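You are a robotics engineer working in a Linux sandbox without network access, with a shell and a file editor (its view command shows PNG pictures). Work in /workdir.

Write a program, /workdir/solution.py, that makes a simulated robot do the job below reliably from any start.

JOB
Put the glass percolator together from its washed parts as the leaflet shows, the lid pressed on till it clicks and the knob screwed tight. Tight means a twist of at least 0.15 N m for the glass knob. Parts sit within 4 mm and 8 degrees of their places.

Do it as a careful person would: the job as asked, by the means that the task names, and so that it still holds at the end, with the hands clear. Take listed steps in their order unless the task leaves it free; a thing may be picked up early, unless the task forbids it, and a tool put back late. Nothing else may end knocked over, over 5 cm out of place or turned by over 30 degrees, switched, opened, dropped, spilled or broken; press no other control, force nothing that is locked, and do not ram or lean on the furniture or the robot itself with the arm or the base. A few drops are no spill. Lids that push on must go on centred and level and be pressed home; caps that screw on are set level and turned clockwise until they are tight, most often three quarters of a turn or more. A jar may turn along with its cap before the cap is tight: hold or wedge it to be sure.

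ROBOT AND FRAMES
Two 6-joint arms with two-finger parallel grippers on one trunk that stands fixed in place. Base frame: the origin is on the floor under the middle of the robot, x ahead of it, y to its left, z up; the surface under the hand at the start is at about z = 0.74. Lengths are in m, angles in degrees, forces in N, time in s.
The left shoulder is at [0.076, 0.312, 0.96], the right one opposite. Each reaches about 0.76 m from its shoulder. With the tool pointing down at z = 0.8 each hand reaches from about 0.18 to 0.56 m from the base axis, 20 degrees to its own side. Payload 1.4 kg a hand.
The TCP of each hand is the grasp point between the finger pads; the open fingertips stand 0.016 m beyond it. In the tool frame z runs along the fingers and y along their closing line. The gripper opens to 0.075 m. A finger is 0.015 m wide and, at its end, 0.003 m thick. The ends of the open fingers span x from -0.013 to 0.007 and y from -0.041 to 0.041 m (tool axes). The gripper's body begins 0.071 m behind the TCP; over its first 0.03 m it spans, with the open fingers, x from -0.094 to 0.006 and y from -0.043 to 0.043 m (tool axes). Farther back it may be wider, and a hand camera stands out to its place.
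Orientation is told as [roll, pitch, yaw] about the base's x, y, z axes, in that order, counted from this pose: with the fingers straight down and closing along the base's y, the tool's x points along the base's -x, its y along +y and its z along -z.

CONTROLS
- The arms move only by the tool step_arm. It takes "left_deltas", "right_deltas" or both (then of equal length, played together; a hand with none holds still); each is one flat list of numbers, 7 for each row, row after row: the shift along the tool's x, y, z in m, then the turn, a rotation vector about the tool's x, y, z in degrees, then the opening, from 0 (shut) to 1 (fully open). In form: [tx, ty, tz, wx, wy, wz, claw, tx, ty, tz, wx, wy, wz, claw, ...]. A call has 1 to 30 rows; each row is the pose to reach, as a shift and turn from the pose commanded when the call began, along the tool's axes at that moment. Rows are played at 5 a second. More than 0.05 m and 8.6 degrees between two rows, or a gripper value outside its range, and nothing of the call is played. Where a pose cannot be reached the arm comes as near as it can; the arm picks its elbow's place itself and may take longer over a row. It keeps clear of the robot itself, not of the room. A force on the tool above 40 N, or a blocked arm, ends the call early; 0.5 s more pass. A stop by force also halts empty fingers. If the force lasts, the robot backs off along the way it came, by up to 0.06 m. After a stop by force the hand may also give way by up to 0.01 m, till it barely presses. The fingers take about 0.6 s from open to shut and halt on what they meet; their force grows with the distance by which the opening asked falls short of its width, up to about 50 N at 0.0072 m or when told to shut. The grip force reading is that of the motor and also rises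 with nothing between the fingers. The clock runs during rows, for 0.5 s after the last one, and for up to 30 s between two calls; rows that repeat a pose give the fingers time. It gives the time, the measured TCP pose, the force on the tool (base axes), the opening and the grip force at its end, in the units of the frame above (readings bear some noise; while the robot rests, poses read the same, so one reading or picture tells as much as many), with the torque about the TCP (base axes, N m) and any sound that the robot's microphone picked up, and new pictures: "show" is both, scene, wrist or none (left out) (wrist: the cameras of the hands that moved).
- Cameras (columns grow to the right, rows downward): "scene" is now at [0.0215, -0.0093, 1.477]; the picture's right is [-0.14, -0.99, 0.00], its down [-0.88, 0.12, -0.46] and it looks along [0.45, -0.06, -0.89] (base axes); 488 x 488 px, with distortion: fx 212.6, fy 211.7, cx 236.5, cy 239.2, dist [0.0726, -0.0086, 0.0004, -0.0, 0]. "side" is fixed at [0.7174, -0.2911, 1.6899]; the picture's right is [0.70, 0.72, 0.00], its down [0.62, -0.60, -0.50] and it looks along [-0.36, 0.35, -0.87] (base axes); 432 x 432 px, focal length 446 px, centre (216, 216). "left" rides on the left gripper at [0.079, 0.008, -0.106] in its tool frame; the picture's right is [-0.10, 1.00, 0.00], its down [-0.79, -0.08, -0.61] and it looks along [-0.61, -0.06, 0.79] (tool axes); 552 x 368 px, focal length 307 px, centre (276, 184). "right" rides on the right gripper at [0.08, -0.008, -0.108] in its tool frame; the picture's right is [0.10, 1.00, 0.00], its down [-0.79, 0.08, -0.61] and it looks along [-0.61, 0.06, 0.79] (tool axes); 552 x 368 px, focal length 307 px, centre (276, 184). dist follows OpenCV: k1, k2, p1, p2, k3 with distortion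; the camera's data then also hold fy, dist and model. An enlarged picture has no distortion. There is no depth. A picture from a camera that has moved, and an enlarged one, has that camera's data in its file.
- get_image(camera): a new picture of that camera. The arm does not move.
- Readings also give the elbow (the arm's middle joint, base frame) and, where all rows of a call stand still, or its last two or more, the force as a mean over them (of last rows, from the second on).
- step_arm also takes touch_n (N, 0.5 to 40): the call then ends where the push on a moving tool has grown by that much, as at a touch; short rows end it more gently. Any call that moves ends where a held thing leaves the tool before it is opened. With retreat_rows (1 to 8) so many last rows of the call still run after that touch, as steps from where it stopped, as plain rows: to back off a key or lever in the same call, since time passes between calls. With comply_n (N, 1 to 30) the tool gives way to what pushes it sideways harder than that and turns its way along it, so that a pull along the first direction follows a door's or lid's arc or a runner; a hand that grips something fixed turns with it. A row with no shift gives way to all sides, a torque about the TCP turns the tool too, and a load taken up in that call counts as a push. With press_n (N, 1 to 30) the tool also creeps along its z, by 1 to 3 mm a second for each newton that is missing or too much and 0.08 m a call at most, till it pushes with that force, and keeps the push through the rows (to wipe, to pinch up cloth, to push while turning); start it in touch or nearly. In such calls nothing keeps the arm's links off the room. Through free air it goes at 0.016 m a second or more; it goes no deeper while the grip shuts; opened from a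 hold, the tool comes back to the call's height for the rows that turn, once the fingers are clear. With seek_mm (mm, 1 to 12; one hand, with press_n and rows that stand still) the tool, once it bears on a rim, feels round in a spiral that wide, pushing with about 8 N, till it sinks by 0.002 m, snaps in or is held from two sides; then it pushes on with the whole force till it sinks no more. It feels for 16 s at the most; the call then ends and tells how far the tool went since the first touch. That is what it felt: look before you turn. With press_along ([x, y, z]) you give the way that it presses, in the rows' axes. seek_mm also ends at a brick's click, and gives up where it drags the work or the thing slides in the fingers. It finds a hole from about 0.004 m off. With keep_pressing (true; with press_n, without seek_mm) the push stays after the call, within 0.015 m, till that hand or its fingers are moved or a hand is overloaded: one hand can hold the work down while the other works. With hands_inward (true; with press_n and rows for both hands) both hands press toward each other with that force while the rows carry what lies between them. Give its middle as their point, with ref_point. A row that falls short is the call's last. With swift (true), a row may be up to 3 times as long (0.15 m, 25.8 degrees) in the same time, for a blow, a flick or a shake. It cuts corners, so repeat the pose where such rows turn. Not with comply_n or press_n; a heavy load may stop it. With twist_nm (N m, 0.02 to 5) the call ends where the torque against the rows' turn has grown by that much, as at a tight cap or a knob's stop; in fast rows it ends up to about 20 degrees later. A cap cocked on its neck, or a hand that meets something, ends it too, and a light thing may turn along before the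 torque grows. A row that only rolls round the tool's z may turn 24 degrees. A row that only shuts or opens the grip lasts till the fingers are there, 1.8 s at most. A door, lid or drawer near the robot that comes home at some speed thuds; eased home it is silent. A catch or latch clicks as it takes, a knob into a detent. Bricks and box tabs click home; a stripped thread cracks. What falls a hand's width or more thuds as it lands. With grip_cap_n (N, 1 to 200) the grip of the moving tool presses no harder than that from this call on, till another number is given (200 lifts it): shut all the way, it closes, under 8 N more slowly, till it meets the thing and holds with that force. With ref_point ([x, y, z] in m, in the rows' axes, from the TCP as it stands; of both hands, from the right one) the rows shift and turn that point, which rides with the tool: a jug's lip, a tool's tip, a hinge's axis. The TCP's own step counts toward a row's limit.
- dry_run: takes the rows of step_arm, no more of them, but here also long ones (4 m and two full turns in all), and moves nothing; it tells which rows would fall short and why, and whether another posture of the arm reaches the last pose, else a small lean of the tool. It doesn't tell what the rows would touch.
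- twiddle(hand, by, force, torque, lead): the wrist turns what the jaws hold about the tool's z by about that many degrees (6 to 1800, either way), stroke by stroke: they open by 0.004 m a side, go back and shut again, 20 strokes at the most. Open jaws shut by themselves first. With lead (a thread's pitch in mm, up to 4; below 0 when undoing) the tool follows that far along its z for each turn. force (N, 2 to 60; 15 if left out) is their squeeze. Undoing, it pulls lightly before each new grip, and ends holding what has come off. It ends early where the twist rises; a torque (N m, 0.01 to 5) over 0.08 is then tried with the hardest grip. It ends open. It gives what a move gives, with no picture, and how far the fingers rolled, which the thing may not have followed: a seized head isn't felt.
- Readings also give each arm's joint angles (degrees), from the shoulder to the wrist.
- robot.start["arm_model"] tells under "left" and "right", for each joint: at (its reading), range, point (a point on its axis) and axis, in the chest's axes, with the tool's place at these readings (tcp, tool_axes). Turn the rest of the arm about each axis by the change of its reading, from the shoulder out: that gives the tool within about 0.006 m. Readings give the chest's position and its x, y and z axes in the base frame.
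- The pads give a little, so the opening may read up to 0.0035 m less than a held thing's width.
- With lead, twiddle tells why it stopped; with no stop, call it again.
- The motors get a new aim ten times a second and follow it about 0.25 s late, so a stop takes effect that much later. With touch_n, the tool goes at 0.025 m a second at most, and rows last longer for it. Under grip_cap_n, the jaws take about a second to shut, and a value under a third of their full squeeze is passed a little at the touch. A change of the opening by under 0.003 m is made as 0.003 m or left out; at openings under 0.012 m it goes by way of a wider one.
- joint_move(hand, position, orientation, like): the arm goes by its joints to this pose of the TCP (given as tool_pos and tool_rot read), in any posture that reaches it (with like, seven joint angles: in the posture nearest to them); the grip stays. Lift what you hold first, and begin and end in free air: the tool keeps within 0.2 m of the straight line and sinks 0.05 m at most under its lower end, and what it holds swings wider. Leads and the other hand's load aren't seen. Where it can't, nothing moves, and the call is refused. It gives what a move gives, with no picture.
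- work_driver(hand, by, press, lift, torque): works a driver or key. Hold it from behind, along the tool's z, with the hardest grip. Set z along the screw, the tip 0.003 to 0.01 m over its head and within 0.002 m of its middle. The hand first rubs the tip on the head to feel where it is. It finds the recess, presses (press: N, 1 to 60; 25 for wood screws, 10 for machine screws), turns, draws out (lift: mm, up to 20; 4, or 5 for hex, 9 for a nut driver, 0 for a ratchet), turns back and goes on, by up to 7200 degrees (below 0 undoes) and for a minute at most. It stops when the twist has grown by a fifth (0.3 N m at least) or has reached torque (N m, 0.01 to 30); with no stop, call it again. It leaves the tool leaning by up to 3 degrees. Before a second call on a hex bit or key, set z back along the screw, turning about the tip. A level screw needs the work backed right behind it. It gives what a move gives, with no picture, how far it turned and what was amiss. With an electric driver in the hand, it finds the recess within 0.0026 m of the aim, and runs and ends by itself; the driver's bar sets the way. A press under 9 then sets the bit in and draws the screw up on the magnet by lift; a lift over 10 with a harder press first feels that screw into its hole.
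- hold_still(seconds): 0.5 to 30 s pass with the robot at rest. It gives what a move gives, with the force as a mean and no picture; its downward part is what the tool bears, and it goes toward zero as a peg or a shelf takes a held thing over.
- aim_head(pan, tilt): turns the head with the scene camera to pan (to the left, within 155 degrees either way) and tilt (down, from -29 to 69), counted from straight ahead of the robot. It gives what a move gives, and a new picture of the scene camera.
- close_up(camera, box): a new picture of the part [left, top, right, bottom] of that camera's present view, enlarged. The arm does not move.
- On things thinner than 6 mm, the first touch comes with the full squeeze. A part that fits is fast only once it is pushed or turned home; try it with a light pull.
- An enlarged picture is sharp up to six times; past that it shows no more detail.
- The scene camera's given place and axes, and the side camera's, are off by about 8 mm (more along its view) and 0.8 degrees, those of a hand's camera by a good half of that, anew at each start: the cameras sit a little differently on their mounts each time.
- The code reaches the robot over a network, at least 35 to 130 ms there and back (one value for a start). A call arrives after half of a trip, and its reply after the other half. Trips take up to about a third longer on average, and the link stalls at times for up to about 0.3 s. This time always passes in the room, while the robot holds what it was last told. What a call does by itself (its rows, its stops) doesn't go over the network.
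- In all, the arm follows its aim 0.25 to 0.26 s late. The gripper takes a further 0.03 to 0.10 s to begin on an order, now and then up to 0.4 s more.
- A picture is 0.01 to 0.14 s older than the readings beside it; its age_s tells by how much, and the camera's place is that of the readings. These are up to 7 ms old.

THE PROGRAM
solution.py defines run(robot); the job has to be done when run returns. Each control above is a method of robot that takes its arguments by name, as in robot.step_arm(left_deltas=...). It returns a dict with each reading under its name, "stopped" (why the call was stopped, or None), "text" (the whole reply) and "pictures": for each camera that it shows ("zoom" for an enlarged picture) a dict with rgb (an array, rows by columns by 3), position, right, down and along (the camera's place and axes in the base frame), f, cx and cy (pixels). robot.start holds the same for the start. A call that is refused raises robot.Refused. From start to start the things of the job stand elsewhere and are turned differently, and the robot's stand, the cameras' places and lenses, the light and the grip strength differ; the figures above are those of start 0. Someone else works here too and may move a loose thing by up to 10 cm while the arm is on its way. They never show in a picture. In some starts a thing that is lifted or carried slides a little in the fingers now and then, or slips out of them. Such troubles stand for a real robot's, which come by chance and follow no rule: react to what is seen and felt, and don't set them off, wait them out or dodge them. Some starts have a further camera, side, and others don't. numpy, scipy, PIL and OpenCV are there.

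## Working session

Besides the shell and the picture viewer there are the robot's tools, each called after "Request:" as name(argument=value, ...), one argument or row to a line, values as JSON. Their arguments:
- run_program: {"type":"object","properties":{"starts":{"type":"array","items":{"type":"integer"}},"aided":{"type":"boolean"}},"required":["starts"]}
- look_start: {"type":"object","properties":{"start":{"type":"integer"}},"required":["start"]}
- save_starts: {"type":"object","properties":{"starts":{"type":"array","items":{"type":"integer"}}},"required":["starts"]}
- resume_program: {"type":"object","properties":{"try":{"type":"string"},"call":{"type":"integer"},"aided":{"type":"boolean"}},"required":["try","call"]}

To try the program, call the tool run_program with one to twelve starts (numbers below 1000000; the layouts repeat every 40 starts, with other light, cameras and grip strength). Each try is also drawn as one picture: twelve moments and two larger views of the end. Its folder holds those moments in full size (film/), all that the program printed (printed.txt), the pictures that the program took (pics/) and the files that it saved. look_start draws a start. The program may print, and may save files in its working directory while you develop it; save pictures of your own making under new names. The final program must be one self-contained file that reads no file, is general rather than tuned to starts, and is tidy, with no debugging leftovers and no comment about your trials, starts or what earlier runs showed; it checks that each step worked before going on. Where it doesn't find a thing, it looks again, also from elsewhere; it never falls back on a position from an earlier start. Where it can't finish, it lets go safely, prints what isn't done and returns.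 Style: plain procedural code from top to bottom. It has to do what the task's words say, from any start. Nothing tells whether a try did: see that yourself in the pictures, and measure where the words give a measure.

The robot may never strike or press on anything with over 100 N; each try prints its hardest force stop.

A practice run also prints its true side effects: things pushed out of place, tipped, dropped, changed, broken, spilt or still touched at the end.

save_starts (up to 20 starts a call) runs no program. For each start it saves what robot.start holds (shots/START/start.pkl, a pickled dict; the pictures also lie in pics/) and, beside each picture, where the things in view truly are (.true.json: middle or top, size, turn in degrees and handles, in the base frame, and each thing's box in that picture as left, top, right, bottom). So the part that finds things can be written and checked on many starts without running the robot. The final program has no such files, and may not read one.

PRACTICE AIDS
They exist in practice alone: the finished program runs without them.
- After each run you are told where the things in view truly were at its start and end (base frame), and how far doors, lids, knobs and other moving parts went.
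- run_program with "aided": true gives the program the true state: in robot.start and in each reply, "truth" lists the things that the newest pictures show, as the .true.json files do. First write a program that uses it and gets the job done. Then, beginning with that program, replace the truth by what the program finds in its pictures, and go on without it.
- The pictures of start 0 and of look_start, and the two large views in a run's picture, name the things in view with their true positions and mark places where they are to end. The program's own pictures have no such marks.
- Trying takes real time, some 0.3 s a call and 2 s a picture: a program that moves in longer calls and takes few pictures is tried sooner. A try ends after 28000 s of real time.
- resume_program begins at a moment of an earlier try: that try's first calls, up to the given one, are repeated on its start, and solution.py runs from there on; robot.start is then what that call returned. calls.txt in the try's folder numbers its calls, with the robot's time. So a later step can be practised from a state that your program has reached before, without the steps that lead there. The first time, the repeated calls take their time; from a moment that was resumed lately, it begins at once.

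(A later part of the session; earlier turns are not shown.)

```bash
cd /workdir && cat src/e_eye.py src/f_survey.py
```

```text
# ---------------------------------------------------------------- seeing with the hands

def snap(arm, points, margin):
    """An enlarged picture from the hand's camera that takes in these points and so much round them."""
    lens, size, tool = arm["lens"], arm["lens"]["size"], tool_pose(arm)
    uv, depth = project(dict(lens, camera=tool @ arm["mount"]), points)
    pad = margin * lens["f"] / max(depth.min(), 0.05)
    low, high = np.clip(uv.min(0) - pad, 0, size), np.clip(uv.max(0) + pad, 0, size)
    half = size * np.clip(((high - low) / size).max(), 0.17, 0.99) / 2
    middle = np.clip((low + high) / 2, half, size - half)
    shot = arm["robot"].close_up(camera=arm["hand"], box=np.r_[middle - half, middle + half].tolist())["pictures"]["zoom"]
    return hand_picture(shot, tool, arm["mount"], arm["opening"])


def finger_model(gap):
    edges = []
    for corners in both_fingers(FINGER_OUTLINE, gap):
        for a, b in zip(corners, corners[1:]):
            points = np.linspace(a, b, int(np.linalg.norm(b - a) ** 0.7) + 3)[1:-1]
            edges.append(np.c_[points, np.tile(np.r_[unit(b - a), 0, 0], (len(points), 1))])
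    return model([0, 0, 0, 0], *edges)


def find_mount(arm):
    """Find where the camera truly sits on the hand from the outlines of the fingers. Gives how well they fit."""
    mounts = []
    for gap in (0.025, 0.06):
        set_gap(arm, gap)
        fingers, tool = finger_model(arm["opening"]), tool_pose(arm)
        pic = snap(arm, carry(tool, fingers["at"]), 0.01)
        pic["hulls"], pic["free"][:] = (), True
        pose = locate(fingers, [tool], pic, 0.012, 0.01, 8, tilt=0.4)[0]
        pose, score, _ = fit(fingers, pose, [pic], (0.004, 0.004, 0.004, 0.3, 0.3, 0.3), tool, (3, 2, 2))
        mounts.append((score, np.linalg.inv(pose) @ pic["camera"]))
    score, mount = max(mounts, key=lambda x: x[0])
    if score > 0.4:
        arm["mount"] = mount
    return score


def error_effect(arm, q, at):
    """How each of the arm's errors shifts a point that rides with the tool (mm) and tilts it (degrees)."""
    _, axes, points = forward(arm, q)
    effect = jacobian(np.vstack([axes, np.eye(3)[:2]]), np.vstack([points, arm["base"], arm["base"]]), at)
    return np.c_[np.vstack([1000 * effect[:3], np.degrees(effect[3:5])]), np.eye(5, 3)]


def correct(arm, effect, miss, noise):
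    """One step of a Kalman filter on the arm's errors. A miss that is far too large is left out."""
    spread = effect @ arm["doubt"] @ effect.T + noise
    use = np.abs(miss) < 3.5 * np.sqrt(np.diag(spread))
    use[:2] = use[:2].all()
    gain = arm["doubt"] @ effect[use].T @ np.linalg.inv(spread[use][:, use])
    arm["error"] = arm["error"] + gain @ miss[use]
    arm["doubt"] = arm["doubt"] - gain @ effect[use] @ arm["doubt"]
    rot = turn(np.radians(np.r_[arm["error"][6:8], 0]))
    arm["drift"] = frame(rot, arm["base"] - rot @ arm["base"] + arm["error"][8:] / 1000)


def ready_arm(arm):
    """What is known before the arm has seen anything: it sags, and its hand is turned more than it is shifted."""
    shot = arm["robot"].start["pictures"][arm["hand"]]
    arm["lens"] = {"f": shot["f"], "centre": np.array([shot["cx"], shot["cy"]]), "size": np.array(shot["rgb"].shape[1::-1], float)}
    arm["mount"] = np.linalg.inv(tool_pose(arm)) @ camera_of(shot)
    arm["error"][7] = -1.0
    arm["doubt"] = np.diag(np.square([0.7, 0.3, 0.3, 2.0, 1.3, 2.0, 0.25, 0.5, 25, 25, 15]))
    at = np.r_[arm["base"][:2] * 0.7 + [0.36, 0], 0.8]
    effect = error_effect(arm, inverse(arm, frame(attitude(0, -20), at))[0], at)[:3]
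    correct(arm, effect, [0, 0, -3.7] - effect @ arm["error"], np.diag(np.square([16, 16, 4])))


def unsure(arm, at):
    """How far aside from a known point of the table the hand may truly be."""
    effect = error_effect(arm, joints(arm), at)[:2]
    return 0.012 + 2.3 * np.sqrt(np.linalg.eigvalsh(effect @ arm["doubt"] @ effect.T).max()) / 1000


def learn(arm, seen, cov, known, within=3):
    """Correct the arm's errors by a thing that is known to stand upright there, within so many mm.
    Gives its pose as seen after that."""
    in_tool = np.linalg.inv(tool_pose(arm)) @ seen
    miss = np.r_[1000 * (known - seen[:3, 3]), np.degrees(np.cross(seen[:3, 2], UP)[:2])]
    scale = np.r_[1000, 1000, 1000, np.degrees([1, 1])]
    noise = 4 * cov[:5, :5] * np.outer(scale, scale) + np.diag(np.square([within, within, 0.8, 0.35, 0.35]))
    arm["doubt"] = arm["doubt"] + np.diag(np.square([0, 0, 0, 0.08, 0.08, 0.08, 0, 0, 0.4, 0.4, 0.2]))
    correct(arm, error_effect(arm, joints(arm), seen[:3, 3]), miss, noise)
    return tool_pose(arm) @ in_tool


# ---------------------------------------------------------------- finding the parts with the head camera

VIEW_LOW, VIEW_HIGH, VIEW_SCALE = np.array([0.10, -0.76]), np.array([0.92, 0.76]), 1300


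def head_tile(robot, shot, corners):
    """An enlarged picture from the head camera that takes in these points."""
    x = project({"camera": camera_of(shot), "f": 1, "centre": 0}, corners)[0]
    k1, k2, _, _, k3 = shot.get("dist", np.zeros(5))
    r2 = (x ** 2).sum(1, keepdims=True)
    uv = x * shot["f"] * (1 + k1 * r2 + k2 * r2 ** 2 + k3 * r2 ** 3) + [shot["cx"], shot["cy"]]
    size = np.array(shot["rgb"].shape[1::-1])
    half = size * np.clip((np.ptp(uv, axis=0) / size).max() + 0.01, 0.17, 0.99) / 2
    middle = np.clip((uv.min(0) + uv.max(0)) / 2, half, size - half)
    return prepare(robot.close_up(camera="scene", box=np.r_[middle - half, middle + half].tolist())["pictures"]["zoom"])


def head_tiles(robot):
    """Enlarged pictures of the whole table."""
    shot = robot.aim_head(pan=0, tilt=60)["pictures"]["scene"]
    xs, ys = (VIEW_LOW[0], 0.46, VIEW_HIGH[0]), np.linspace(VIEW_LOW[1], VIEW_HIGH[1], 5)
    return [head_tile(robot, shot, np.array([[x, y, TABLE] for x in xs[i:i + 2] for y in ys[j:j + 2]]))
            for i in range(2) for j in range(4)]


def from_above(tiles, table=None):
    """Join pictures that were taken from one place into one that looks straight down on the table.
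    The table's extent is found in it unless that is given."""
    eye = tiles[0]["camera"][:3, 3]
    rows, columns = np.rint((VIEW_HIGH - VIEW_LOW) * VIEW_SCALE).astype(int)
    cy, cx = (VIEW_HIGH - eye[:2]) * VIEW_SCALE + 0.5
    rgb, best = np.zeros((rows, columns, 3), np.uint8), np.zeros((rows, columns))
    points = np.dstack(np.broadcast_arrays(VIEW_HIGH[0] - np.arange(rows)[:, None] / VIEW_SCALE,
                                           VIEW_HIGH[1] - np.arange(columns) / VIEW_SCALE, TABLE))
    for tile in tiles:
        uv = project(tile, points)[0].astype(np.float32)
        inside = np.minimum(uv, np.array(tile["rgb"].shape[1::-1]) - 1 - uv).min(2)
        inside *= cv2.remap(tile["free"].astype(np.uint8), uv, None, cv2.INTER_NEAREST)
        rgb[inside > best] = cv2.remap(tile["rgb"], uv, None, cv2.INTER_CUBIC)[inside > best]
        best = np.maximum(best, inside)
    pic = prepare({"rgb": rgb, "position": eye, "right": [0, -1, 0], "down": [-1, 0, 0], "along": -UP,
                   "f": VIEW_SCALE * (eye[2] - TABLE), "cx": cx, "cy": cy})
    pic["free"] = cv2.erode((best > 0).astype(np.uint8), disc(0.003)) > 0
    pic["grain"] = float(np.median(np.hypot(pic["gx"], pic["gy"])[pic["free"]][::7].sum(1))) * 0.7
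    see_table(pic)
    if table is not None:
        pic["table"] = table & pic["free"]
    return pic


def disc(radius):
    return cv2.getStructuringElement(cv2.MORPH_ELLIPSE, (2 * int(radius * VIEW_SCALE) + 1,) * 2)


def blobs(mask, least):
    """The connected patches of a mask that are larger than so many square metres, the largest first."""
    _, labels, stats, _ = cv2.connectedComponentsWithStats(mask.astype(np.uint8))
    return [labels == k for k in 1 + np.argsort(-stats[1:, 4]) if stats[k, 4] > least * VIEW_SCALE ** 2]


def pixels(mask):
    return np.argwhere(mask)[:, ::-1].astype(np.int32)


def value_at(image, pic, points):
    uv = np.clip(np.rint(project(pic, points)[0]).astype(int), 0, np.array(image.shape[1::-1]) - 1)
    return image[uv[..., 1], uv[..., 0]]


def see_table(pic):
    """Mark in the picture what has the table's colour, how much warmer in colour the rest is, and the table's extent."""
    lab = cv2.GaussianBlur(pic["lab"], (0, 0), 1.0)
    hue = lab[..., 1:] / (lab[..., :1] + 8)
    middle = np.array([[x, y, TABLE] for x in np.linspace(0.2, 0.6, 20) for y in np.linspace(-0.45, 0.45, 20)])
    samples = value_at(hue, pic, middle)[value_at(pic["free"], pic, middle)]
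    alike = (np.linalg.norm(samples[:, None] - samples, axis=2) < 0.04) * np.linalg.norm(samples, axis=1)
    own = np.median(samples[alike[alike.sum(1).argmax()] > 0], axis=0)
    pic["warm"] = hue[..., 0] - own[0]
    pic["bare"] = pic["free"] & (np.linalg.norm(hue - own, axis=2) < max(0.45 * np.linalg.norm(own), 0.04))
    bare = cv2.morphologyEx(pic["bare"].astype(np.uint8), cv2.MORPH_OPEN, disc(0.006))
    patches = blobs(bare, 0.004)
    hull = cv2.convexHull(pixels(patches[0])[::7]) if patches else np.zeros((3, 2), np.int32)
    pic["table"] = cv2.fillConvexPoly(np.zeros_like(bare), hull, 1) > 0


def standing_things(pic):
    """Boxes for the leaflet and other large things at the back, from the line where each meets the table."""
    other = cv2.morphologyEx((pic["table"] & ~pic["bare"]).astype(np.uint8), cv2.MORPH_CLOSE, disc(0.004))
    boxes, eye = [], pic["camera"][:3, 3] * [1, 1, 0]
    for blob in blobs(cv2.morphologyEx(other, cv2.MORPH_OPEN, disc(0.036)), 0.004):
        points = onto_plane(pic, pixels(blob)[::5], TABLE)
        if np.hypot(*points[:, :2].T).max() < 0.78:
            continue
        bearing, distance = np.rint(2 * heading(points - eye)), np.hypot(*(points - eye)[:, :2].T)
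        foot = np.array([points[bearing == b][distance[bearing == b].argmin()] for b in np.unique(bearing)])
        backs = level(heading(foot.mean(0)) + np.arange(-50, 50.1, 0.5))
        depth = backs @ foot.T
        votes = (np.abs(depth[..., None] - depth[:, None]) < 0.003).sum(2)
        k, i = np.unravel_index(votes.argmax(), votes.shape)
        along = np.cross(UP, backs[k])
        span = foot[np.abs(depth[k] - depth[k, i]) < 0.04] @ along
        lean = turn(along * np.radians(18 if np.ptp(span) > 0.25 else 0))
        pose = frame(lean @ np.c_[backs[k], along, UP], backs[k] * depth[k, i] + UP * TABLE)
        boxes.append((pose, np.array([0, span.min() - 0.015, -0.02]), np.array([0.15, span.max() + 0.015, 0.29])))
        pic["table"] &= cv2.dilate(blob.astype(np.uint8), disc(0.008)) == 0
    return boxes


def find_board(pic):
    """The wooden board's pose, or None. A part of it may be hidden under the robot."""
    wood = cv2.morphologyEx(((pic["warm"] > 0.27) & pic["table"]).astype(np.uint8), cv2.MORPH_OPEN, disc(0.003))
    votes = (wood - 1.0 * pic["bare"])[::3, ::3].astype(np.float32)
    across = np.arange(-42, 43) * 3 / VIEW_SCALE
    offsets = np.dstack(np.broadcast_arrays(-across[:, None], -across, 0))
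    best = 0.0015 * (VIEW_SCALE / 3) ** 2, None
    for yaw in np.arange(0, 180, 3.0):
        shape = (np.abs(offsets @ level(yaw)) < 0.087) & (np.abs(offsets @ level(yaw + 90)) < 0.033)
        _, score, _, uv = cv2.minMaxLoc(cv2.filter2D(votes, -1, shape.astype(np.float32), borderType=cv2.BORDER_CONSTANT))
        if score > best[0]:
            best = score, frame(turn(UP * np.radians(yaw)), onto_plane(pic, np.array(uv) * 3, TABLE + 0.011) - UP * 0.011)
    return best[1]


def rests_on(world, name, at):
    """The height of what a part at this point stands on: the table, the board, or the board's blocks for the ring."""
    if world["board"] is None or name == POT:
        return TABLE
    x, y, _ = np.abs(carry(np.linalg.inv(world["board"]), at))
    if name == RING and np.hypot(x - 0.05, y) < 0.014:
        return TABLE + 0.020
    return TABLE + 0.012 * (x < 0.085 and y < 0.032)


def candidates(world, pic, name):
    """Places in the picture where the upright part's edges fit, each with its score. A closed pot is found by its lid."""
    closed = name == POT and LID in world["stack"]
    m, lift, found = MODELS[LID if closed else name], UP * (PLACE[LID][2] if closed else 0.015 * (name == RING)), []
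    step = 0.07 if SIZE[name][1] > 0.1 else 0.13
    for x in np.arange(VIEW_LOW[0] + step / 2, VIEW_HIGH[0] - 0.06, step):
        for y in np.arange(VIEW_LOW[1] + step / 2, VIEW_HIGH[1], step):
            middle = np.array([x, y, TABLE])
            if value_at(pic["table"], pic, middle + step / 2 * level(np.arange(0, 360, 45))).any():
                scale = project(pic, middle + lift + UP * m["at"][:, 2].mean())[1] / pic["f"]
                for score, shift in slide(m, upright(middle + lift), pic, int(step / 2 / scale) + 3, 1.3):
                    found.append((score, middle + pic["camera"][:3, :2] @ shift * scale))
    out = []
    for _, at in sorted(found, key=lambda x: -x[0]):
        if len(out) < 8 and value_at(pic["table"], pic, at) and all(np.linalg.norm(at - other) > 0.004 for _, other in out):
            pose, score, _ = fit(m, upright(at + lift), [pic], (0.01, 0.01, 0.008, 0.7, 0.7, 0.01), reaches=(4, 3, 2, 2))
            middle = m["at"][:, 2].mean() * UP
            uv, height = project(pic, carry(pose, middle))[0], middle[2] + lift[2] * closed
            ground = rests_on(world, name, onto_plane(pic, uv, TABLE + 0.01 + height))
            out.append((score, onto_plane(pic, uv, ground + height) - UP * height))
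    return out


HANDLE = np.array([[52, 111], [62, 112], [72, 108], [79, 98], [82, 85], [82, 70], [81, 55]]) / 1000
SPOUT = np.array([[-48, 105], [-56, 118], [-64, 132]]) / 1000


def with_handle(pic, at):
    """The pot's pose, with x toward its black handle."""
    yaws = np.arange(0, 360, 3.0)
    points = at + level(yaws)[:, None] * HANDLE[:, :1] + UP * HANDLE[:, 1:]
    light = value_at(cv2.blur(pic["lab"][..., 0], (7, 7)), pic, points).mean(1)
    return frame(turn(UP * np.radians(yaws[light.argmin()])), at)


def covered(pic, name, pose):
    """How much the part covers each pixel of the picture: fully, or a little where it is the pot's glass."""
    mask = np.zeros(pic["free"].shape, np.float32)
    edge = np.rint(outline(MODELS[name], pose, pic)[1]).astype(np.int32)
    height = MODELS[name]["at"][:, 2]
    if name == POT:
        base = project(pic, pose[:3, 3] + 0.046 * level(np.arange(0, 360, 20)))[0].astype(np.int32)
        cv2.fillConvexPoly(mask, cv2.convexHull(np.vstack([edge, base])), 0.25)
        lines = [project(pic, carry(pose, np.insert(path, 1, 0, axis=1)))[0].astype(np.int32) for path in (HANDLE, SPOUT)]
        cv2.polylines(mask, lines, False, 1, 40)
        cv2.polylines(mask, [cv2.convexHull(edge[height > 0.13])], True, 1, 10)
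        return mask
    for piece in (edge[height < 0.02], edge[height > 0.015]) if name == STEM else (edge,):
        cv2.fillConvexPoly(mask, cv2.convexHull(piece), 1)
    return cv2.dilate(mask, disc(0.0016))


def odd_spots(world, pic, taken, name):
    """Places that nothing known accounts for and that are of the part's size, the likeliest first.
    The spring, too fine to be found by its edges from afar, is a spot that is steel grey and full of edges."""
    left = (taken < 1) & pic["table"]
    busy = left * np.minimum(np.hypot(pic["gx"][..., 0], pic["gy"][..., 0]) / (0.04 * pic["lab"][..., 0] + 3 * pic["grain"]), 1)
    strange = left & ~pic["bare"]
    if name == SPRING:
        cues = strange & (pic["warm"] > 0) & (pic["warm"] < 0.32), busy
    else:
        wood = np.zeros(taken.shape, np.uint8)
        if world["board"] is not None:
            corners = carry(world["board"], BOARD[np.indices((2, 2, 2)).reshape(3, -1).T, np.arange(3)] * [1.05, 1.15, 1])
            cv2.fillConvexPoly(wood, cv2.convexHull(project(pic, corners)[0].astype(np.int32)), 1)
        cues = np.where(wood, 0.7 * busy, np.maximum(strange, busy)),
    radius = max(0.0055, 0.65 * SIZE[name][0])
    kernel = np.pad(disc(radius) / disc(radius).sum(), (len(disc(3 * radius)) - len(disc(radius))) // 2)
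    kernel -= 0.6 * disc(3 * radius) / disc(3 * radius).sum()
    score = np.prod([np.maximum(cv2.filter2D(cue.astype(np.float32), -1, kernel), 0) for cue in cues], axis=0) ** (1 / len(cues))
    score *= (1 - taken) * cv2.erode(pic["table"].astype(np.uint8), disc(0.008))
    v, u = np.nonzero((score >= cv2.dilate(score, disc(0.012))) & (score > 0.4))
    spots = onto_plane(pic, np.c_[u, v][np.argsort(-score[v, u])], TABLE + min(SIZE[name][1] / 2, 0.018))
    return [np.r_[at[:2], rests_on(world, name, at)] for at in spots if misses(world, name, at) == 0]


def misses(world, name, at):
    """How often a hand has looked for the part there in vain."""
    return sum(part == name and np.hypot(*(at - spot)[:2]) < 0.02 for part, spot in world["not at"])


SEEN = {POT: 0.35, STEM: 0.36, COLLAR: 0.52, BASKET: 0.5, FILTER: 0.55, PLATE: 0.5, LID: 0.37, RING: 0.5, KNOB: 0.3}


def find_parts(world, pic, names):
    """Give each of these parts the best place in the picture that no surer part has taken.
    Also gives how much of each pixel is accounted for by them."""
    places = [(np.inf, name, pose) for name, pose in world["parts"].items() if name not in names]
    for name in set(names) - {SPRING}:
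        places += [(score / SEEN[name], name, upright(at)) for score, at in candidates(world, pic, name)
                   if misses(world, name, at) < 2]
    found, taken = {}, np.zeros(pic["free"].shape, np.float32)
    for sureness, name, pose in sorted(places, key=lambda x: -x[0] - 10 * (x[1] == POT and x[0] > 1.3)):
        if sureness < 1 or name in found:
            continue
        pose = with_handle(pic, pose[:3, 3]) if name == POT and name in names else pose
        own = covered(pic, name, pose)
        apart = all(np.hypot(*(pose - place)[:2, 3]) > max(SIZE[name][0], SIZE[other][0]) for other, place in found.items())
        if sureness == np.inf or apart and taken[own > 0].mean() < 0.7:
            found[name], taken = pose, np.maximum(taken, own)
            for part, place in world["stack"].items() if name == POT else ():
                taken = np.maximum(taken, covered(pic, part, pose @ place))
    return {name: found[name] for name in names if name in found}, taken


def loose_parts(world):
    """The pot, and the parts that are neither in it nor in a hand."""
    held = [arm["held"] for arm in world["arms"].values()]
    return [name for name in SIZE if name not in world["stack"] and name not in held]


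def map_table(world, pic):
    world["boxes"] = standing_things(pic)
    world["board"] = find_board(pic)
    world["parts"] = {}
    world["parts"], taken = find_parts(world, pic, loose_parts(world))
    world["view"], world["rough"] = (pic, taken), {SPRING}
    for at in odd_spots(world, pic, taken, SPRING)[:SPRING in loose_parts(world)]:
        world["parts"][SPRING] = upright(at)
    grid = np.array([[x, y, TABLE] for x in np.arange(0.25, 0.6, 0.03) for y in np.arange(-0.48, 0.5, 0.03)])
    world["spots"] = grid[value_at(cv2.erode(pic["table"].astype(np.uint8), disc(0.05)), pic, grid) > 0]


def survey(world):
    """Fold the arms away and find everything on the table."""
    for arm in world["arms"].values():
        park(world, arm)
    map_table(world, from_above(head_tiles(world["robot"])))
```

```bash
cd /workdir && cat src/g_pick.py
```

```text
# ---------------------------------------------------------------- taking a part

# The part's width where it is gripped, how high above its underside the fingertips go, and the squeeze in N.
GRIP = {STEM: (0.0078, 0.095, 30), SPRING: (0.013, 0.004, 10), COLLAR: (0.020, 0.0015, 20), BASKET: (0.0124, 0.024, 30),
        FILTER: (0.021, 0.006, 20), PLATE: (0.0176, 0.004, 20), LID: (0.028, 0.0195, 40), RING: (0.0045, -0.003, 12),
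        KNOB: (0.038, 0.004, 30)}
GOOD = {POT: 0.42, STEM: 0.3, SPRING: 0.25, COLLAR: 0.45, BASKET: 0.45, FILTER: 0.55, PLATE: 0.45, LID: 0.45, RING: 0.55, KNOB: 0.35}
# For a part that has tipped over: the tilts at which it rests, where along its axis it is gripped and its width there,
# and from how far askew it falls into the next better rest.
TIPPED = {STEM: ((100,), 0.095, 0.0078, 22), SPRING: ((90,), 0.009, 0.013, 15), COLLAR: ((90,), 0.0045, 0.020, 45),
          BASKET: ((90, 180), 0.018, 0.060, 28), FILTER: ((131, 180), 0.001, 0.053, 65),
          PLATE: ((148, 180), 0.001, 0.059, 72), KNOB: ((90, 180), 0.010, 0.038, 25)}
PAD = np.array([-0.001, 0, 0.011])
RING_WALL = 0.0174
YAWS = np.arange(-105, 106, 15.0)


def standing(pose):
    return pose[2, 2] > 0.9


def heart(name):
    """The point on the part's axis round which the most of it lies."""
    return UP * min(SIZE[name][1] / 2, 0.018)


def lowest(name, rot):
    """How far the part reaches down from its origin when it is turned like this."""
    profile = MODELS[name]["profile"] if name != SPRING else np.array([[0.0065, 0], [0.0065, 0.018]])
    return (profile @ [-np.hypot(*rot[:2, 2]), rot[2, 2]]).min()


def resting(name, at, yaw, tilt):
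    """The pose of a part that rests with its heart over that point and its top tilted toward that yaw."""
    rot = Rotation.from_euler("yz", [tilt, yaw], degrees=True).as_matrix()
    return frame(rot, at - np.r_[(rot @ heart(name))[:2], lowest(name, rot)])


def foot(name, pose):
    """The point that a grip of the part is reckoned from: the middle of its underside, if it stands."""
    if standing(pose) or name not in TIPPED:
        return pose[:3, 3]
    at = carry(pose, UP * TIPPED[name][1])
    return np.r_[at[:2], max(at[2] - 0.007, pose[2, 3] + lowest(name, pose[:3, :3]) + 0.0015) - GRIP[name][1]]


def grip_pose(name, at, yaw, pitch):
    """The tool's pose that grips the part when it stands at that point."""
    rot = attitude(yaw, pitch)
    pos = at - rot @ (PAD + [0.002, RING_WALL, 0] if name == RING else PAD)
    tips = at[..., 2] + (GRIP[name][1] if name != RING else np.where(at[..., 2] > TABLE + 0.016, -0.003, -0.0005))
    pos[..., 2] = tips - (rot[..., 2, :] @ FINGER_OUTLINE[1:3].T / 1000).min(-1)
    return frame(rot, pos)


def wide_gap(name, stands=True):
    return GRIP[name][0] + (0.014 if name in (BASKET, RING) else 0.02) if stands else min(TIPPED[name][2] + 0.02, FULL_GAP)


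def stand_off(name, at):
    """From where the hand comes to a part: from above, and from the front where the part is close to the robot."""
    return UP * (0.06 if name == STEM else 0.045) + level(0) * np.clip(0.26 - at[..., :1], 0, 0.04)


def postures(world, arm, goals, away, gap, skip):
    """Joint angles for these tool poses, and a cost for each: it has to be reached, also so far away, with room round it."""
    shape, cost = goals.shape[:-2], np.full(goals.shape[:-2], np.inf)
    q, high = np.zeros(shape + (6,)), np.zeros(shape + (6,))
    ok = np.hypot(*np.moveaxis(carry(goals, np.array([[-0.044, 0, -0.17]]))[..., 0, :2] - arm["base"][:2], -1, 0)) < 0.6
    for poses, out in ((goals, q), (shifted(goals, away), high)):
        if ok.any():
            out[ok], miss = inverse(arm, poses[ok], None if out is q else q[ok])
            ok[ok] = miss < 0.001
    if ok.any():
        room = np.minimum(clearance(world, arm, q[ok], gap, None, skip), clearance(world, arm, high[ok], gap, None, skip))
        bent = np.maximum(40 - np.minimum(q[ok][:, 2], high[ok][:, 2]), 0)
        cost[ok] = np.abs(q[ok][:, 5]) / 100 + bent / 30 + crowding(room)
    return q, cost


def vantage(world, arm, goals, points, aside, gap):
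    """Joint angles from which the hand's camera takes in these points and so much round them: for the first of these
    tool poses that will do, or for one that is farther back or leans less."""
    poses, cost = [], []
    for rank, goal in enumerate(goals):
        for back in (0, 0.025, 0.05, 0.08):
            for lean in (0, 10, 20):
                poses.append(frame(turn(goal[:3, 1] * np.radians(lean)) @ goal[:3, :3], goal[:3, 3] - back * np.cross(goal[:3, 1], UP)))
                cost.append(0.3 * rank + back / 0.06 + lean / 15)
    q, miss = inverse(arm, np.array(poses))
    around = (points[:, None] + aside * level(np.arange(0, 360, 90))).reshape(-1, 3)
    for k, pose in enumerate(poses):
        uv = project(dict(arm["lens"], camera=pose @ arm["mount"]), around)[0]
        cost[k] += min(np.maximum(np.maximum(-uv, uv - arm["lens"]["size"]), 0).max() / 15, 20)
    cost += np.minimum(crowding(clearance(world, arm, q, gap, load(arm))), 50) + 1000 * (miss > 0.002)
    if cost.min() > 50:
        raise Trouble("the %s hand has no room to look" % arm["hand"])
    return q[cost.argmin()]


def spun(pose, step):
    return [pose @ frame(turn(UP * np.radians(angle)), np.zeros(3)) for angle in range(0, 360, step)]


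def look(arm, name, pose, aside, solids=()):
    """Find the part near that pose in a new picture. Gives its pose, the share of it that was found, and the covariance."""
    m = MODELS[name]
    pic = snap(arm, carry(pose, m["at"][m["at"][:, 2] > 0.1] if name == POT else m["at"]), aside + 0.003)
    pic["solids"] = solids
    if name == SPRING:
        return locate(m, spun(pose, 30), pic, aside, aside, spin=20)
    found = locate(m, [pose], pic, aside, aside)
    if aside > 0.01 and found[1] < GOOD[name] + 0.15:
        middle = carry(pose, m["at"].mean(0))
        rots = turn(level(np.arange(0, 360, 45)) * np.radians(4))
        again = locate(m, frame(rots, middle - rots @ middle) @ pose, pic, aside, aside, 8)
        return max(found, again, key=lambda x: x[1])
    # Of two fits that are about as good, the one that is nearer to what was expected is kept.
    near = fit(m, pose, [pic], (0.01, 0.01, 0.01, 6, 6, 0.01), reaches=(4, 3, 2, 2))
    return near if near[1] > found[1] - 0.05 else found


def look_tipped(arm, name, at, aside):
    """Find the part near that point where it may have tipped over, at any angle."""
    pic = snap(arm, at[None] + heart(name), aside + max(SIZE[name]))
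    poses = [resting(name, at, yaw, tilt) for tilt in TIPPED[name][0]
             for yaw in range(0, 180 if name == SPRING else 360, 360 if tilt == 180 else 5 if name == STEM else 10)]
    if name == SPRING:
        return locate(MODELS[name], [each for pose in poses for each in spun(pose, 90)], pic, aside, 0, 10, spin=30)
    return locate(MODELS[name], poses, pic, aside, 0, 12)


def reach(arm, goal, **options):
    """Move the tool in a straight line to that pose, or as near to it as the joints allow."""
    now = tool_pose(arm)
    share = np.linspace(0, 1, 2 + int(np.linalg.norm(goal[:3, 3] - now[:3, 3]) / 0.012))[1:, None]
    line = frame(turn(share * turn_of(goal[:3, :3] @ now[:3, :3].T)) @ now[:3, :3], now[:3, 3] + share * (goal[:3, 3] - now[:3, 3]))
    path, miss = inverse(arm, line, joints(arm), 1.0)
    if miss.max() > 0.015:
        raise Trouble("the %s hand does not reach so far" % arm["hand"])
    glide(arm, path, **options)


def rise(arm, by, **options):
    reach(arm, shifted(tool_pose(arm), UP * by), **options)


def settle(arm, point, goal, aside, deep):
    """Bring a point that rides with the tool to the goal, within so much aside and so much in height."""
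    for _ in range(3):
        miss = goal - carry(tool_pose(arm), point)
        if np.hypot(*miss[:2]) < aside and abs(miss[2]) < deep:
            break
        tolerance = np.array([aside * 80, deep * 110, 9, aside * 150, 9, 9])
        creep(arm, way_to(arm, point, goal, [0, 1, 3]), tolerance)


def check_grip(arm):
    """See how the part lies in the fingers."""
    name = arm["held"]
    if arm["opening"] < GRIP[name][0] * 0.6 - 0.002:
        raise Trouble("the %s is not in the fingers" % name)
    pose, score, _ = look(arm, name, tool_pose(arm) @ arm["grasp"], 0.004)
    if score < GOOD[name] + 0.08:
        pose, score, _ = max((pose, score, _), look(arm, name, tool_pose(arm) @ arm["grasp"], 0.02), key=lambda x: x[1])
    if score < GOOD[name] * 0.7:
        raise Trouble("the %s is not to be seen in the fingers" % name)
    arm["grasp"] = np.linalg.inv(tool_pose(arm)) @ pose


def sight(world, arm, name):
    """Find the part from where the hand is about to take it, and note where it stands or lies."""
    pose, rough = world["parts"][name], name in world["rough"]
    aside = unsure(arm, pose[:3, 3]) + 0.008 * rough
    seen, score, cov = look(arm, name, pose, aside)
    if name in TIPPED and score < GOOD[name] + 0.2 * rough:
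        at = carry(pose, heart(name))
        tipped = look_tipped(arm, name, np.r_[at[:2], rests_on(world, name, at)], aside)
        seen, score, cov = tipped if tipped[1] > score + 0.03 else (seen, score, cov)
    if score < GOOD[name]:
        world["not at"].append((name, pose[:3, 3]))
        del world["parts"][name]
        raise Trouble("the %s is not where it was" % name)
    if standing(seen) and standing(pose):
        seen = learn(arm, seen, cov, pose[:3, 3], 12 if rough else 3)
    world["parts"][name] = seen
    world["rough"].discard(name)
    return seen


def pick(world, arm, name, yaw, pitch):
    """Take the part and lift it. Gives False, with nothing touched, if it turns out to lie otherwise than was thought."""
    before = world["parts"][name]
    at, gap = foot(name, before), wide_gap(name, standing(before))
    above = shifted(grip_pose(name, at, yaw, pitch), stand_off(name, at))
    points, wider = carry(before, MODELS[name]["at"][::9]), min(gap + 0.015, FULL_GAP)
    travel(world, arm, vantage(world, arm, [above], points, unsure(arm, at) / 2, wider), wider)
    seen = sight(world, arm, name)
    if angle_between(seen[:3, 2], before[:3, 2]) > 30:
        return False
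    if 0.25 < np.hypot(*seen[:2, 2]) and not standing(seen):
        yaw += (heading(seen[:3, 2]) - yaw + 90) % 180 - 90
    above = shifted(grip_pose(name, foot(name, seen), yaw, pitch), stand_off(name, at))
    if np.linalg.norm(above - tool_pose(arm)) > 0.2 or np.hypot(*(above - tool_pose(arm))[:2, 3]) > 0.015:
        reach(arm, above)
    for height in (0.012, 0):
        goal = shifted(grip_pose(name, foot(name, seen), yaw, pitch), UP * height)
        reach(arm, goal, gap=gap, pace=0.5, free=height > 0)
        if height == 0:
            settle(arm, PAD, carry(goal, PAD), 0.001, 0.0015)
        again, score, _ = look(arm, name, seen, 0.006)
        if score < GOOD[name] * 0.7:
            raise Trouble("the %s is not under the hand" % name)
        seen = again
    goal = grip_pose(name, foot(name, seen), yaw, pitch)
    settle(arm, PAD, carry(goal, PAD), 0.0015, 0.002)
    set_gap(arm, 0, grip_cap_n=GRIP[name][2])
    send(arm, [arm["aim"]] * 3)
    grasp = np.linalg.inv(tool_pose(arm)) @ seen
    centring = RING_WALL * (name == RING) - carry(grasp, UP * (GRIP[name][1] + 0.006))[1]
    arm["held"], arm["grasp"] = name, shifted(grasp, [0, centring, 0])
    del world["parts"][name]
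    world["not at"], world["lifted"] = [], name
    rise(arm, 0.015, pace=0.5)
    reach(arm, shifted(goal, stand_off(name, at)))
    check_grip(arm)
    return True


def let_go(arm, gap):
    set_gap(arm, gap)
    arm["held"] = None


def put_down(world, arm, at, yaw, pitch):
    """Set the held part on the table at that point."""
    name, rot = arm["held"], attitude(yaw, pitch)
    axis = rot @ arm["grasp"][:3, 2]
    if abs(axis[2]) > 0.8:
        askew = turn_of(swing(axis, UP * np.sign(axis[2])))
        rot = turn(askew * min(1, np.radians(5) / np.linalg.norm(askew))) @ rot
    held = frame(rot, np.zeros(3)) @ arm["grasp"]
    low = min(held[2, 3] + lowest(name, held[:3, :3]), (FINGER_OUTLINE @ rot[2]).min() / 1000)
    goal = frame(rot, at - np.r_[carry(held, heart(name))[:2], low])
    travel(world, arm, inverse(arm, shifted(goal, UP * 0.03))[0])
    reach(arm, shifted(goal, UP * -0.003), pace=0.3, free=False)
    note("down", name)
    held = tool_pose(arm) @ arm["grasp"]
    let_go(arm, min(arm["opening"] + (0.014 if name in (BASKET, RING) else 0.02), FULL_GAP))
    tilt = min(angle_between(held[:3, 2], way) for way in ((UP, -UP) if name in (SPRING, COLLAR) else (UP,)))
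    rest = 0 if name not in TIPPED or tilt < TIPPED[name][3] + 10 else TIPPED[name][0][0]
    world["parts"][name] = resting(name, np.r_[carry(held, heart(name))[:2], TABLE], heading(held[:3, 2]), rest)
    world["rough"].add(name)
    rise(arm, max(0.04, TABLE + max(SIZE[name]) + 0.035 - tool_pose(arm)[2, 3]), pace=0.5)
```

```bash
cd /workdir && cat src/h_place.py src/i_knob.py
```

```text
# ---------------------------------------------------------------- setting a part in its place

# Heights above the table: of what the part has to go over, and of its underside when it is let go and when seated.
PLACE = {STEM: (0.132, 0.005, 0.004), SPRING: (0.146, 0.075, 0.062), COLLAR: (0.146, 0.083, 0.080),
         BASKET: (0.146, 0.092, 0.089), FILTER: (0.146, 0.098, 0.091), PLATE: (0.146, 0.127, 0.125),
         LID: (0.146, 0.127, 0.125), RING: (0.160, 0.158, 0.143), KNOB: (0.157, 0.1525, 0.147)}
HOVER = 0.007


def release_height(name, pitch):
    """How low the part can be brought before it is let go, without the fingers meeting the pot's rim."""
    loose = PLACE[name][1]
    if name in (LID, RING, KNOB):
        return loose
    corners = both_fingers(np.array([FINGER_BODIES[0][4:], FINGER_WAIST, FINGER_BODIES[1][4:5] + FINGER_BODIES[1][6:]]), GRIP[name][0] + 0.008)[0]
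    edges = np.vstack([np.linspace(corners[0, 1], corners[1, 1]), np.linspace(corners[1, 1], corners[2, 1]),
                       np.linspace(corners[0, 3], corners[1, 3]), np.linspace(corners[1, 3], corners[2, 3])])
    points = carry(grip_pose(name, np.array([0, 0, loose]), 0, pitch), edges / 1000)
    return loose + max(0, 0.134 - points[np.hypot(*points[:, :2].T) > 0.04, 2].min())


def best_place(world, arm, name, pitch):
    """The best yaw to set the part into the pot with, and its cost."""
    pot = world["parts"][POT][:3, 3]
    yaws = heading(pot - arm["base"]) + YAWS
    entry, loose = PLACE[name][0], release_height(name, pitch)
    goals = grip_pose(name, pot + UP * loose, yaws, pitch)
    cost = postures(world, arm, goals, UP * (entry + 0.025 - loose), GRIP[name][0] + 0.006, (POT, name))[1]
    return yaws[cost.argmin()], cost.min()


def stack_solids(world, pot, skip=None):
    return [(MODELS[POT]["profile"], pot)] + [(MODELS[name]["profile"], pot @ pose) for name, pose in world["stack"].items()
                                              if name not in (skip, SPRING)]


def held_solid(arm):
    return [(MODELS[arm["held"]]["profile"], tool_pose(arm) @ arm["grasp"])] if arm["held"] not in (None, SPRING) else []


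def see_pot(world, arm, aside):
    """Find the pot in the hand's camera by its rim, or by its lid once that is on."""
    known, lift = world["parts"][POT], UP * PLACE[LID][2]
    name = LID if LID in world["stack"] else POT
    solids = held_solid(arm) + [(MODELS[part]["profile"], known @ pose) for part, pose in world["stack"].items() if part in (RING, KNOB)]
    for window in (aside, aside + 0.012):
        seen, score, cov = look(arm, name, shifted(known, lift) if name == LID else known, window, solids)
        if score > GOOD[name]:
            break
    else:
        raise Trouble("the pot is not where it was")
    lever = np.eye(6)
    if name == POT:
        lever[:3, 3:] = np.cross(np.eye(3), -lift)
        seen = seen @ upright(lift)
    if aside > 0.01:
        seen = learn(arm, seen, lever @ cov @ lever.T, known[:3, 3] + lift)
    world["parts"][POT] = frame(known[:3, :3], seen[:3, 3] - lift)


def come_to_pot(world, arm, goals, gap=None):
    """Move to one of these tool poses, or near it, and find the pot from there."""
    rim = world["parts"][POT][:3, 3] + UP * SIZE[POT][1]
    travel(world, arm, vantage(world, arm, goals, rim[None], SIZE[POT][0] + unsure(arm, rim) / 2, gap or arm["opening"]), gap)
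    if arm["held"]:
        check_grip(arm)
    see_pot(world, arm, unsure(arm, rim))


def see_stacked(world, arm, name, slack):
    """Measure how a part that is already in the pot stands there. Gives the share of it that was found."""
    pot = world["parts"][POT]
    m, prior = MODELS[name], pot @ upright(UP * PLACE[name][2])
    pose = pot @ world["stack"][name]
    pic = snap(arm, carry(pose, m["at"][m["at"][:, 2] > 0.1] if name == STEM else m["at"]), 0.006)
    pic["solids"] = stack_solids(world, pot, name) + held_solid(arm)
    guesses = [pose] + [shifted(pose, pic["camera"][:3, :2] @ shift * project(pic, pose[:3, 3])[1] / pic["f"])
                        for _, shift in slide(m, pose, pic, 40)]
    pose, score, _ = max((fit(m, guess, [pic], slack, prior) for guess in guesses), key=lambda x: x[1])
    if score > 0.2:
        world["stack"][name] = np.linalg.inv(pot) @ pose
    return score


def target(world, name, height):
    """The point at that height on the axis that the part has to follow, and the way of that axis."""
    guide = np.eye(4) if name in (STEM, LID, RING, KNOB) else world["stack"][STEM]
    guide = world["parts"][POT] @ guide
    return carry(guide, UP * (world["parts"][POT][2, 3] + height - guide[2, 3])), guide[:3, 2]


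def hold_at(arm, at, axis, yaw):
    """The tool's pose that holds the part's underside at that point, along that axis."""
    if arm["held"] == RING:
        axis = turn(level(yaw) * np.radians(-4)) @ axis
    held = tool_pose(arm) @ arm["grasp"]
    rot = swing(held[:3, 2], axis) @ tool_pose(arm)[:3, :3]
    rot = turn(axis * np.radians((yaw - heading(rot[:, 1]) + 270) % 360 - 180)) @ rot
    return frame(rot, at - rot @ arm["grasp"][:3, 3])


def line_up(world, arm, name, yaw, entry):
    """Bring the part over its place, so that a turn of the shoulder alone will thread it on at that height."""
    enough = {STEM: 0.002, LID: 0.0008, KNOB: 0.0009}.get(name, 0.0006)
    reach(arm, hold_at(arm, *target(world, name, entry + HOVER), yaw), pace=0.5)
    for _ in range(10):
        check_grip(arm)
        see_pot(world, arm, 0.005)
        at, axis = target(world, name, entry)
        held = tool_pose(arm) @ arm["grasp"]
        step = way_to(arm, arm["grasp"][:3, 3], at, [0, 1, 3])
        miss = np.abs(step[[0, 3]] * [0.0075, 0.0043]).max()
        note("line", name, step=step[[0, 1, 3]], miss=miss * 1000, q=arm["q"])
        if held[2, 3] < at[2] + 0.002 or angle_between(held[:3, 2], axis) > (8 if name == RING else 3.5):
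            rise(arm, 0.012, pace=0.5)
            reach(arm, hold_at(arm, *target(world, name, entry + HOVER), yaw), pace=0.3)
        elif miss < enough:
            return
        else:
            creep(arm, step * [1, 0, 1, 1, 1, 1], np.array([0.04, 9, 9, 0.09, 9, 9]))
    if miss > enough + 0.001:
        raise Trouble("the %s cannot be lined up" % name)


def height_of(world, arm):
    """How high the held part's underside is above the pot's."""
    return (tool_pose(arm) @ arm["grasp"])[2, 3] - world["parts"][POT][2, 3]


def sink(world, arm, height):
    """Lower the held part to that height by the shoulder alone, pressing with a few newtons at most. Did it get there?"""
    start = arm["q"] + arm["sag"]
    name = arm["held"]
    step = way_to(arm, arm["grasp"][:3, 3], target(world, name, height)[0], [0, 1, 3])[1]
    shoulder = np.eye(6)[1]
    for lead in (0.7, 1.0, 1.3, 1.6):
        aims = [start + shoulder * (lead * arm["friction"][1] + share * step) for share in (0.3, 0.6, 0.8, 1, 1, 1)]
        send(arm, aims[0 if lead < 1 else 3:])
        if height_of(world, arm) < height + 0.002:
            break
    send(arm, [arm["q"] + arm["sag"]])
    return height_of(world, arm) < height + 0.003


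def press_lid(arm):
    """Press the lid down, harder step by step, till it clicks."""
    middle = carry(arm["grasp"], UP * 0.025)
    for force in (6, 10, 14, 17, 20, 23, 26, 30, 34):
        press(arm, middle, force)
        if "snap" in arm["heard"] or "click" in arm["heard"]:
            break
    press(arm, middle, 0)
    note("pressed", LID, force=force)
    if "snap" not in arm["heard"] and "click" not in arm["heard"]:
        raise Trouble("the lid does not click")


def seat_ring(world, arm, yaw, pitch):
    """Where the ring has caught on the lid's neck, push it down with a fingertip on each side of the neck."""
    pot = world["parts"][POT]
    for _ in range(3):
        guesses = [pot @ frame(turn(level(way) * np.radians(tilt)), UP * height)
                   for way in range(0, 360, 45) for tilt, height in ((10, 0.152), (17, 0.150))]
        pic = snap(arm, pot[None, :3, 3] + UP * 0.15, 0.03)
        pic["solids"] = stack_solids(world, pot, RING)
        flat = fit(MODELS[RING], pot @ upright(UP * PLACE[RING][2]), [pic], (0.0015, 0.0015, 0.0008, 1.5, 1.5, 0.01))
        caught = max((fit(MODELS[RING], guess, [pic], (0.002, 0.002, 0.004, 6, 6, 0.01)) for guess in guesses), key=lambda x: x[1])
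        height = (flat if flat[1] > caught[1] - 0.05 else caught)[0][2, 3] - pot[2, 3]
        note("ring", RING, flat=flat[1], caught=caught[1], height=height * 1000)
        if max(flat[1], caught[1]) < 0.3:
            del world["stack"][RING]
            raise Trouble("the ring is not on the lid")
        if height < PLACE[RING][2] + 0.002:
            return
        above = grip_pose(LID, pot[:3, 3] + UP * (0.165 - GRIP[LID][1]), yaw, pitch)
        above = shifted(above, (carry(above, PAD) - carry(above, FINGER_OUTLINE[2] * [1, 0, 1] / 1000)) * [1, 1, 0])
        reach(arm, above, gap=0.0315, pace=0.5)
        see_pot(world, arm, 0.004)
        settle(arm, PAD, carry(above, PAD) + (world["parts"][POT] - pot)[:3, 3], 0.0007, 0.003)
        rise(arm, -0.018, pace=0.3, free=False)
        set_gap(arm, 0.036)
        rise(arm, 0.035, pace=0.5)
        see_pot(world, arm, 0.004)
        pot = world["parts"][POT]


def held_pitch(arm):
    """The hand's pitch when the part that it holds is upright."""
    return np.degrees(np.arctan2(arm["grasp"][0, 2], -arm["grasp"][2, 2]))


def place(world, arm, name):
    pitch = held_pitch(arm)
    yaw = best_place(world, arm, name, pitch)[0]
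    entry, loose, seat = PLACE[name][0], release_height(name, pitch), PLACE[name][2]
    aside = level(yaw + 90) * (SIZE[name][0] + 0.015) * (1 if arm["hand"] == "left" else -1)
    above = world["parts"][POT][:3, 3] + UP * (entry + 0.025)
    come_to_pot(world, arm, [hold_at(arm, above + side * aside, UP, yaw) for side in (1, -1, 0)])
    if name not in (STEM, LID, RING, KNOB):
        see_stacked(world, arm, STEM, (0.001, 0.001, 0.0004, 0.7, 0.7, 0.01))
    above = target(world, name, entry + 0.02)
    reach(arm, hold_at(arm, *above, yaw), pace=0.7)
    if name == STEM:
        # The stem's foot has room in the pot, and hides the rim less once it is in there.
        settle(arm, arm["grasp"][:3, 3], above[0], 0.002, 0.01)
        entry = 0.03
    line_up(world, arm, name, yaw, entry)
    arm["heard"] = ""
    entered = sink(world, arm, max(entry - 0.006, loose))
    note("entered", name, ok=entered)
    if not entered:
        raise Trouble("the %s does not go on" % name)
    if loose < entry - 0.006:
        reach(arm, hold_at(arm, *target(world, name, loose), yaw), pace=0.3, free=False)
    note("lowered", name)
    if name == LID:
        press_lid(arm)
    let_go(arm, GRIP[name][0] + 0.008)
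    world["stack"][name] = upright(UP * seat)
    rise(arm, max(0.03 + entry - loose - GRIP[name][1], 0.03), pace=0.5)
    note("released", name)
    see_pot(world, arm, 0.004)
    if name in (STEM, SPRING, COLLAR, BASKET, FILTER, PLATE):
        see_stacked(world, arm, STEM, (0.001, 0.001, 0.0004, 0.7, 0.7, 0.01))
    if name in (COLLAR, BASKET, FILTER, PLATE):
        see_stacked(world, arm, name, (0.001, 0.001, 0.01, 2, 2, 0.01))
    if name == RING:
        seat_ring(world, arm, yaw, pitch)


# ---------------------------------------------------------------- screwing the knob tight

TIGHT, MOST_TURN = 0.15, 1700
LIGHT_PRESS, HARD_PRESS = 16, 33


def twist(arm, by, force):
    """Turn the held knob clockwise about the vertical while pressing on it. Gives the torque that this took."""
    start, middle = tool_pose(arm), carry(arm["grasp"], UP * 0.01)
    centre = carry(start, middle)
    turns = turn(np.outer(np.radians(np.linspace(0, by, 4)[1:]), -UP))
    path = inverse(arm, frame(turns, centre - turns @ centre) @ start, joints(arm), 1.0)[0]
    lead = arm["sag"] - arm["error"][:6] + np.clip((path[-1] - joints(arm)) / 0.25, -1, 1) * arm["friction"]
    aims = [q + lead + strain(arm, q, middle, -force * UP) for q in path]
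    send(arm, aims + aims[-1:] * 2)
    now, reply = tool_pose(arm), arm["reply"]
    lever = now[:3, 3] - carry(now, middle)
    return (reply[arm["hand"] + "_torque"] + np.cross(lever, reply.get(arm["hand"] + "_mean force", arm["force"])))[2]


def grip_knob(world, arm, yaw, pitch):
    """Turn the open hand round the knob to that yaw and grip it."""
    height = PLACE[KNOB][1] - 0.001
    now = heading(tool_pose(arm)[:3, 1]) - 90
    yaws = np.linspace(yaw + (now - yaw + 180) % 360 - 180, yaw, 8)
    glide(arm, inverse(arm, grip_pose(KNOB, world["parts"][POT][:3, 3] + UP * (height + 0.003), yaws, pitch), joints(arm), 1.0)[0], pace=0.8)
    see_pot(world, arm, 0.006)
    at = world["parts"][POT][:3, 3] + UP * height
    settle(arm, PAD, carry(grip_pose(KNOB, at, yaw, pitch), PAD), 0.001, 0.0012)
    set_gap(arm, 0, grip_cap_n=200)
    send(arm, [arm["aim"]] * 2)
    if arm["opening"] < GRIP[KNOB][0] - 0.007:
        raise Trouble("the knob is not in the fingers")
    arm["grasp"] = np.linalg.inv(tool_pose(arm)) @ upright(at)


def best_stroke(world):
    """The arm and pitch that turn the knob best, and the yaws between which they can."""
    at, strokes = world["parts"][POT][:3, 3] + UP * PLACE[KNOB][1], []
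    for arm in world["arms"].values():
        yaws = heading(at - arm["base"]) + YAWS
        for pitch in (-10, -16, -22, -28, -34):
            cost = postures(world, arm, grip_pose(KNOB, at, yaws, pitch), UP * 0.02, wide_gap(KNOB), (POT, KNOB))[1]
            strokes += [(cost[k:k + steps + 1].max() + 6 / steps - pitch / 20, arm, pitch, yaws[k + steps], yaws[k])
                        for steps in (8, 6, 4, 2) for k in range(len(yaws) - steps)]
    best = min(strokes, key=lambda x: x[0])
    if best[0] == np.inf:
        raise Trouble("the hand has no room to turn the knob")
    return best[1:]


def stroke(arm, by, idle, stiff):
    """Turn the knob by up to so much, step by step, and note the torque of each step as idle or as stiff.
    While the knob is stiff it is pressed hard, so that lid and pot stay put. Gives True once it is tight."""
    force = 0
    while by > 0:
        want, step = (HARD_PRESS, 6.0) if stiff else (LIGHT_PRESS, 12.0)
        if force != want:
            force = want
            press(arm, PAD, force)
        torque = twist(arm, step, force)
        extra = torque - np.median(idle) if len(idle) > 4 else 0.0
        note("twist", KNOB, by=by, torque=torque, extra=extra, force=force)
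        by -= step
        if extra > 0.08:
            stiff.append(extra)
        else:
            idle.append(torque)
            stiff.clear()
        if len(stiff) > 3 and np.mean(stiff[-3:]) > TIGHT + 0.05 or len(stiff) > 9 and np.mean(np.sort(stiff)[-4:]) > TIGHT:
            return True
    return False


def screw_knob(world):
    """Run the knob down stroke by stroke till it is tight."""
    arm, pitch, first, last = best_stroke(world)
    note("stroke", KNOB, left=arm["hand"] == "left", pitch=pitch, first=first, last=last)
    park(world, arm["other"])
    at = world["parts"][POT][:3, 3] + UP * PLACE[KNOB][1]
    come_to_pot(world, arm, [grip_pose(KNOB, at + UP * 0.035, (first + last) / 2, pitch)], wide_gap(KNOB))
    for height in (0.035, 0.004):
        reach(arm, grip_pose(KNOB, world["parts"][POT][:3, 3] + UP * (PLACE[KNOB][1] + height), (first + last) / 2, pitch), pace=0.5)
    idle, stiff, tight = world.setdefault("idle", {}).setdefault(arm["hand"], []), [], False
    for _ in range(int(MOST_TURN / (first - last))):
        grip_knob(world, arm, first, pitch)
        tight = stroke(arm, first - last, idle, stiff)
        press(arm, PAD, 0)
        set_gap(arm, wide_gap(KNOB))
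        if tight or len(stiff) > 30:
            break
    rise(arm, 0.035, pace=0.5)
    if not tight:
        raise Trouble("the knob does not get tight")
    see_pot(world, arm, 0.006)
    see_stacked(world, arm, KNOB, (0.001, 0.001, 0.004, 3, 3, 0.01))
    note("tight", KNOB)
```

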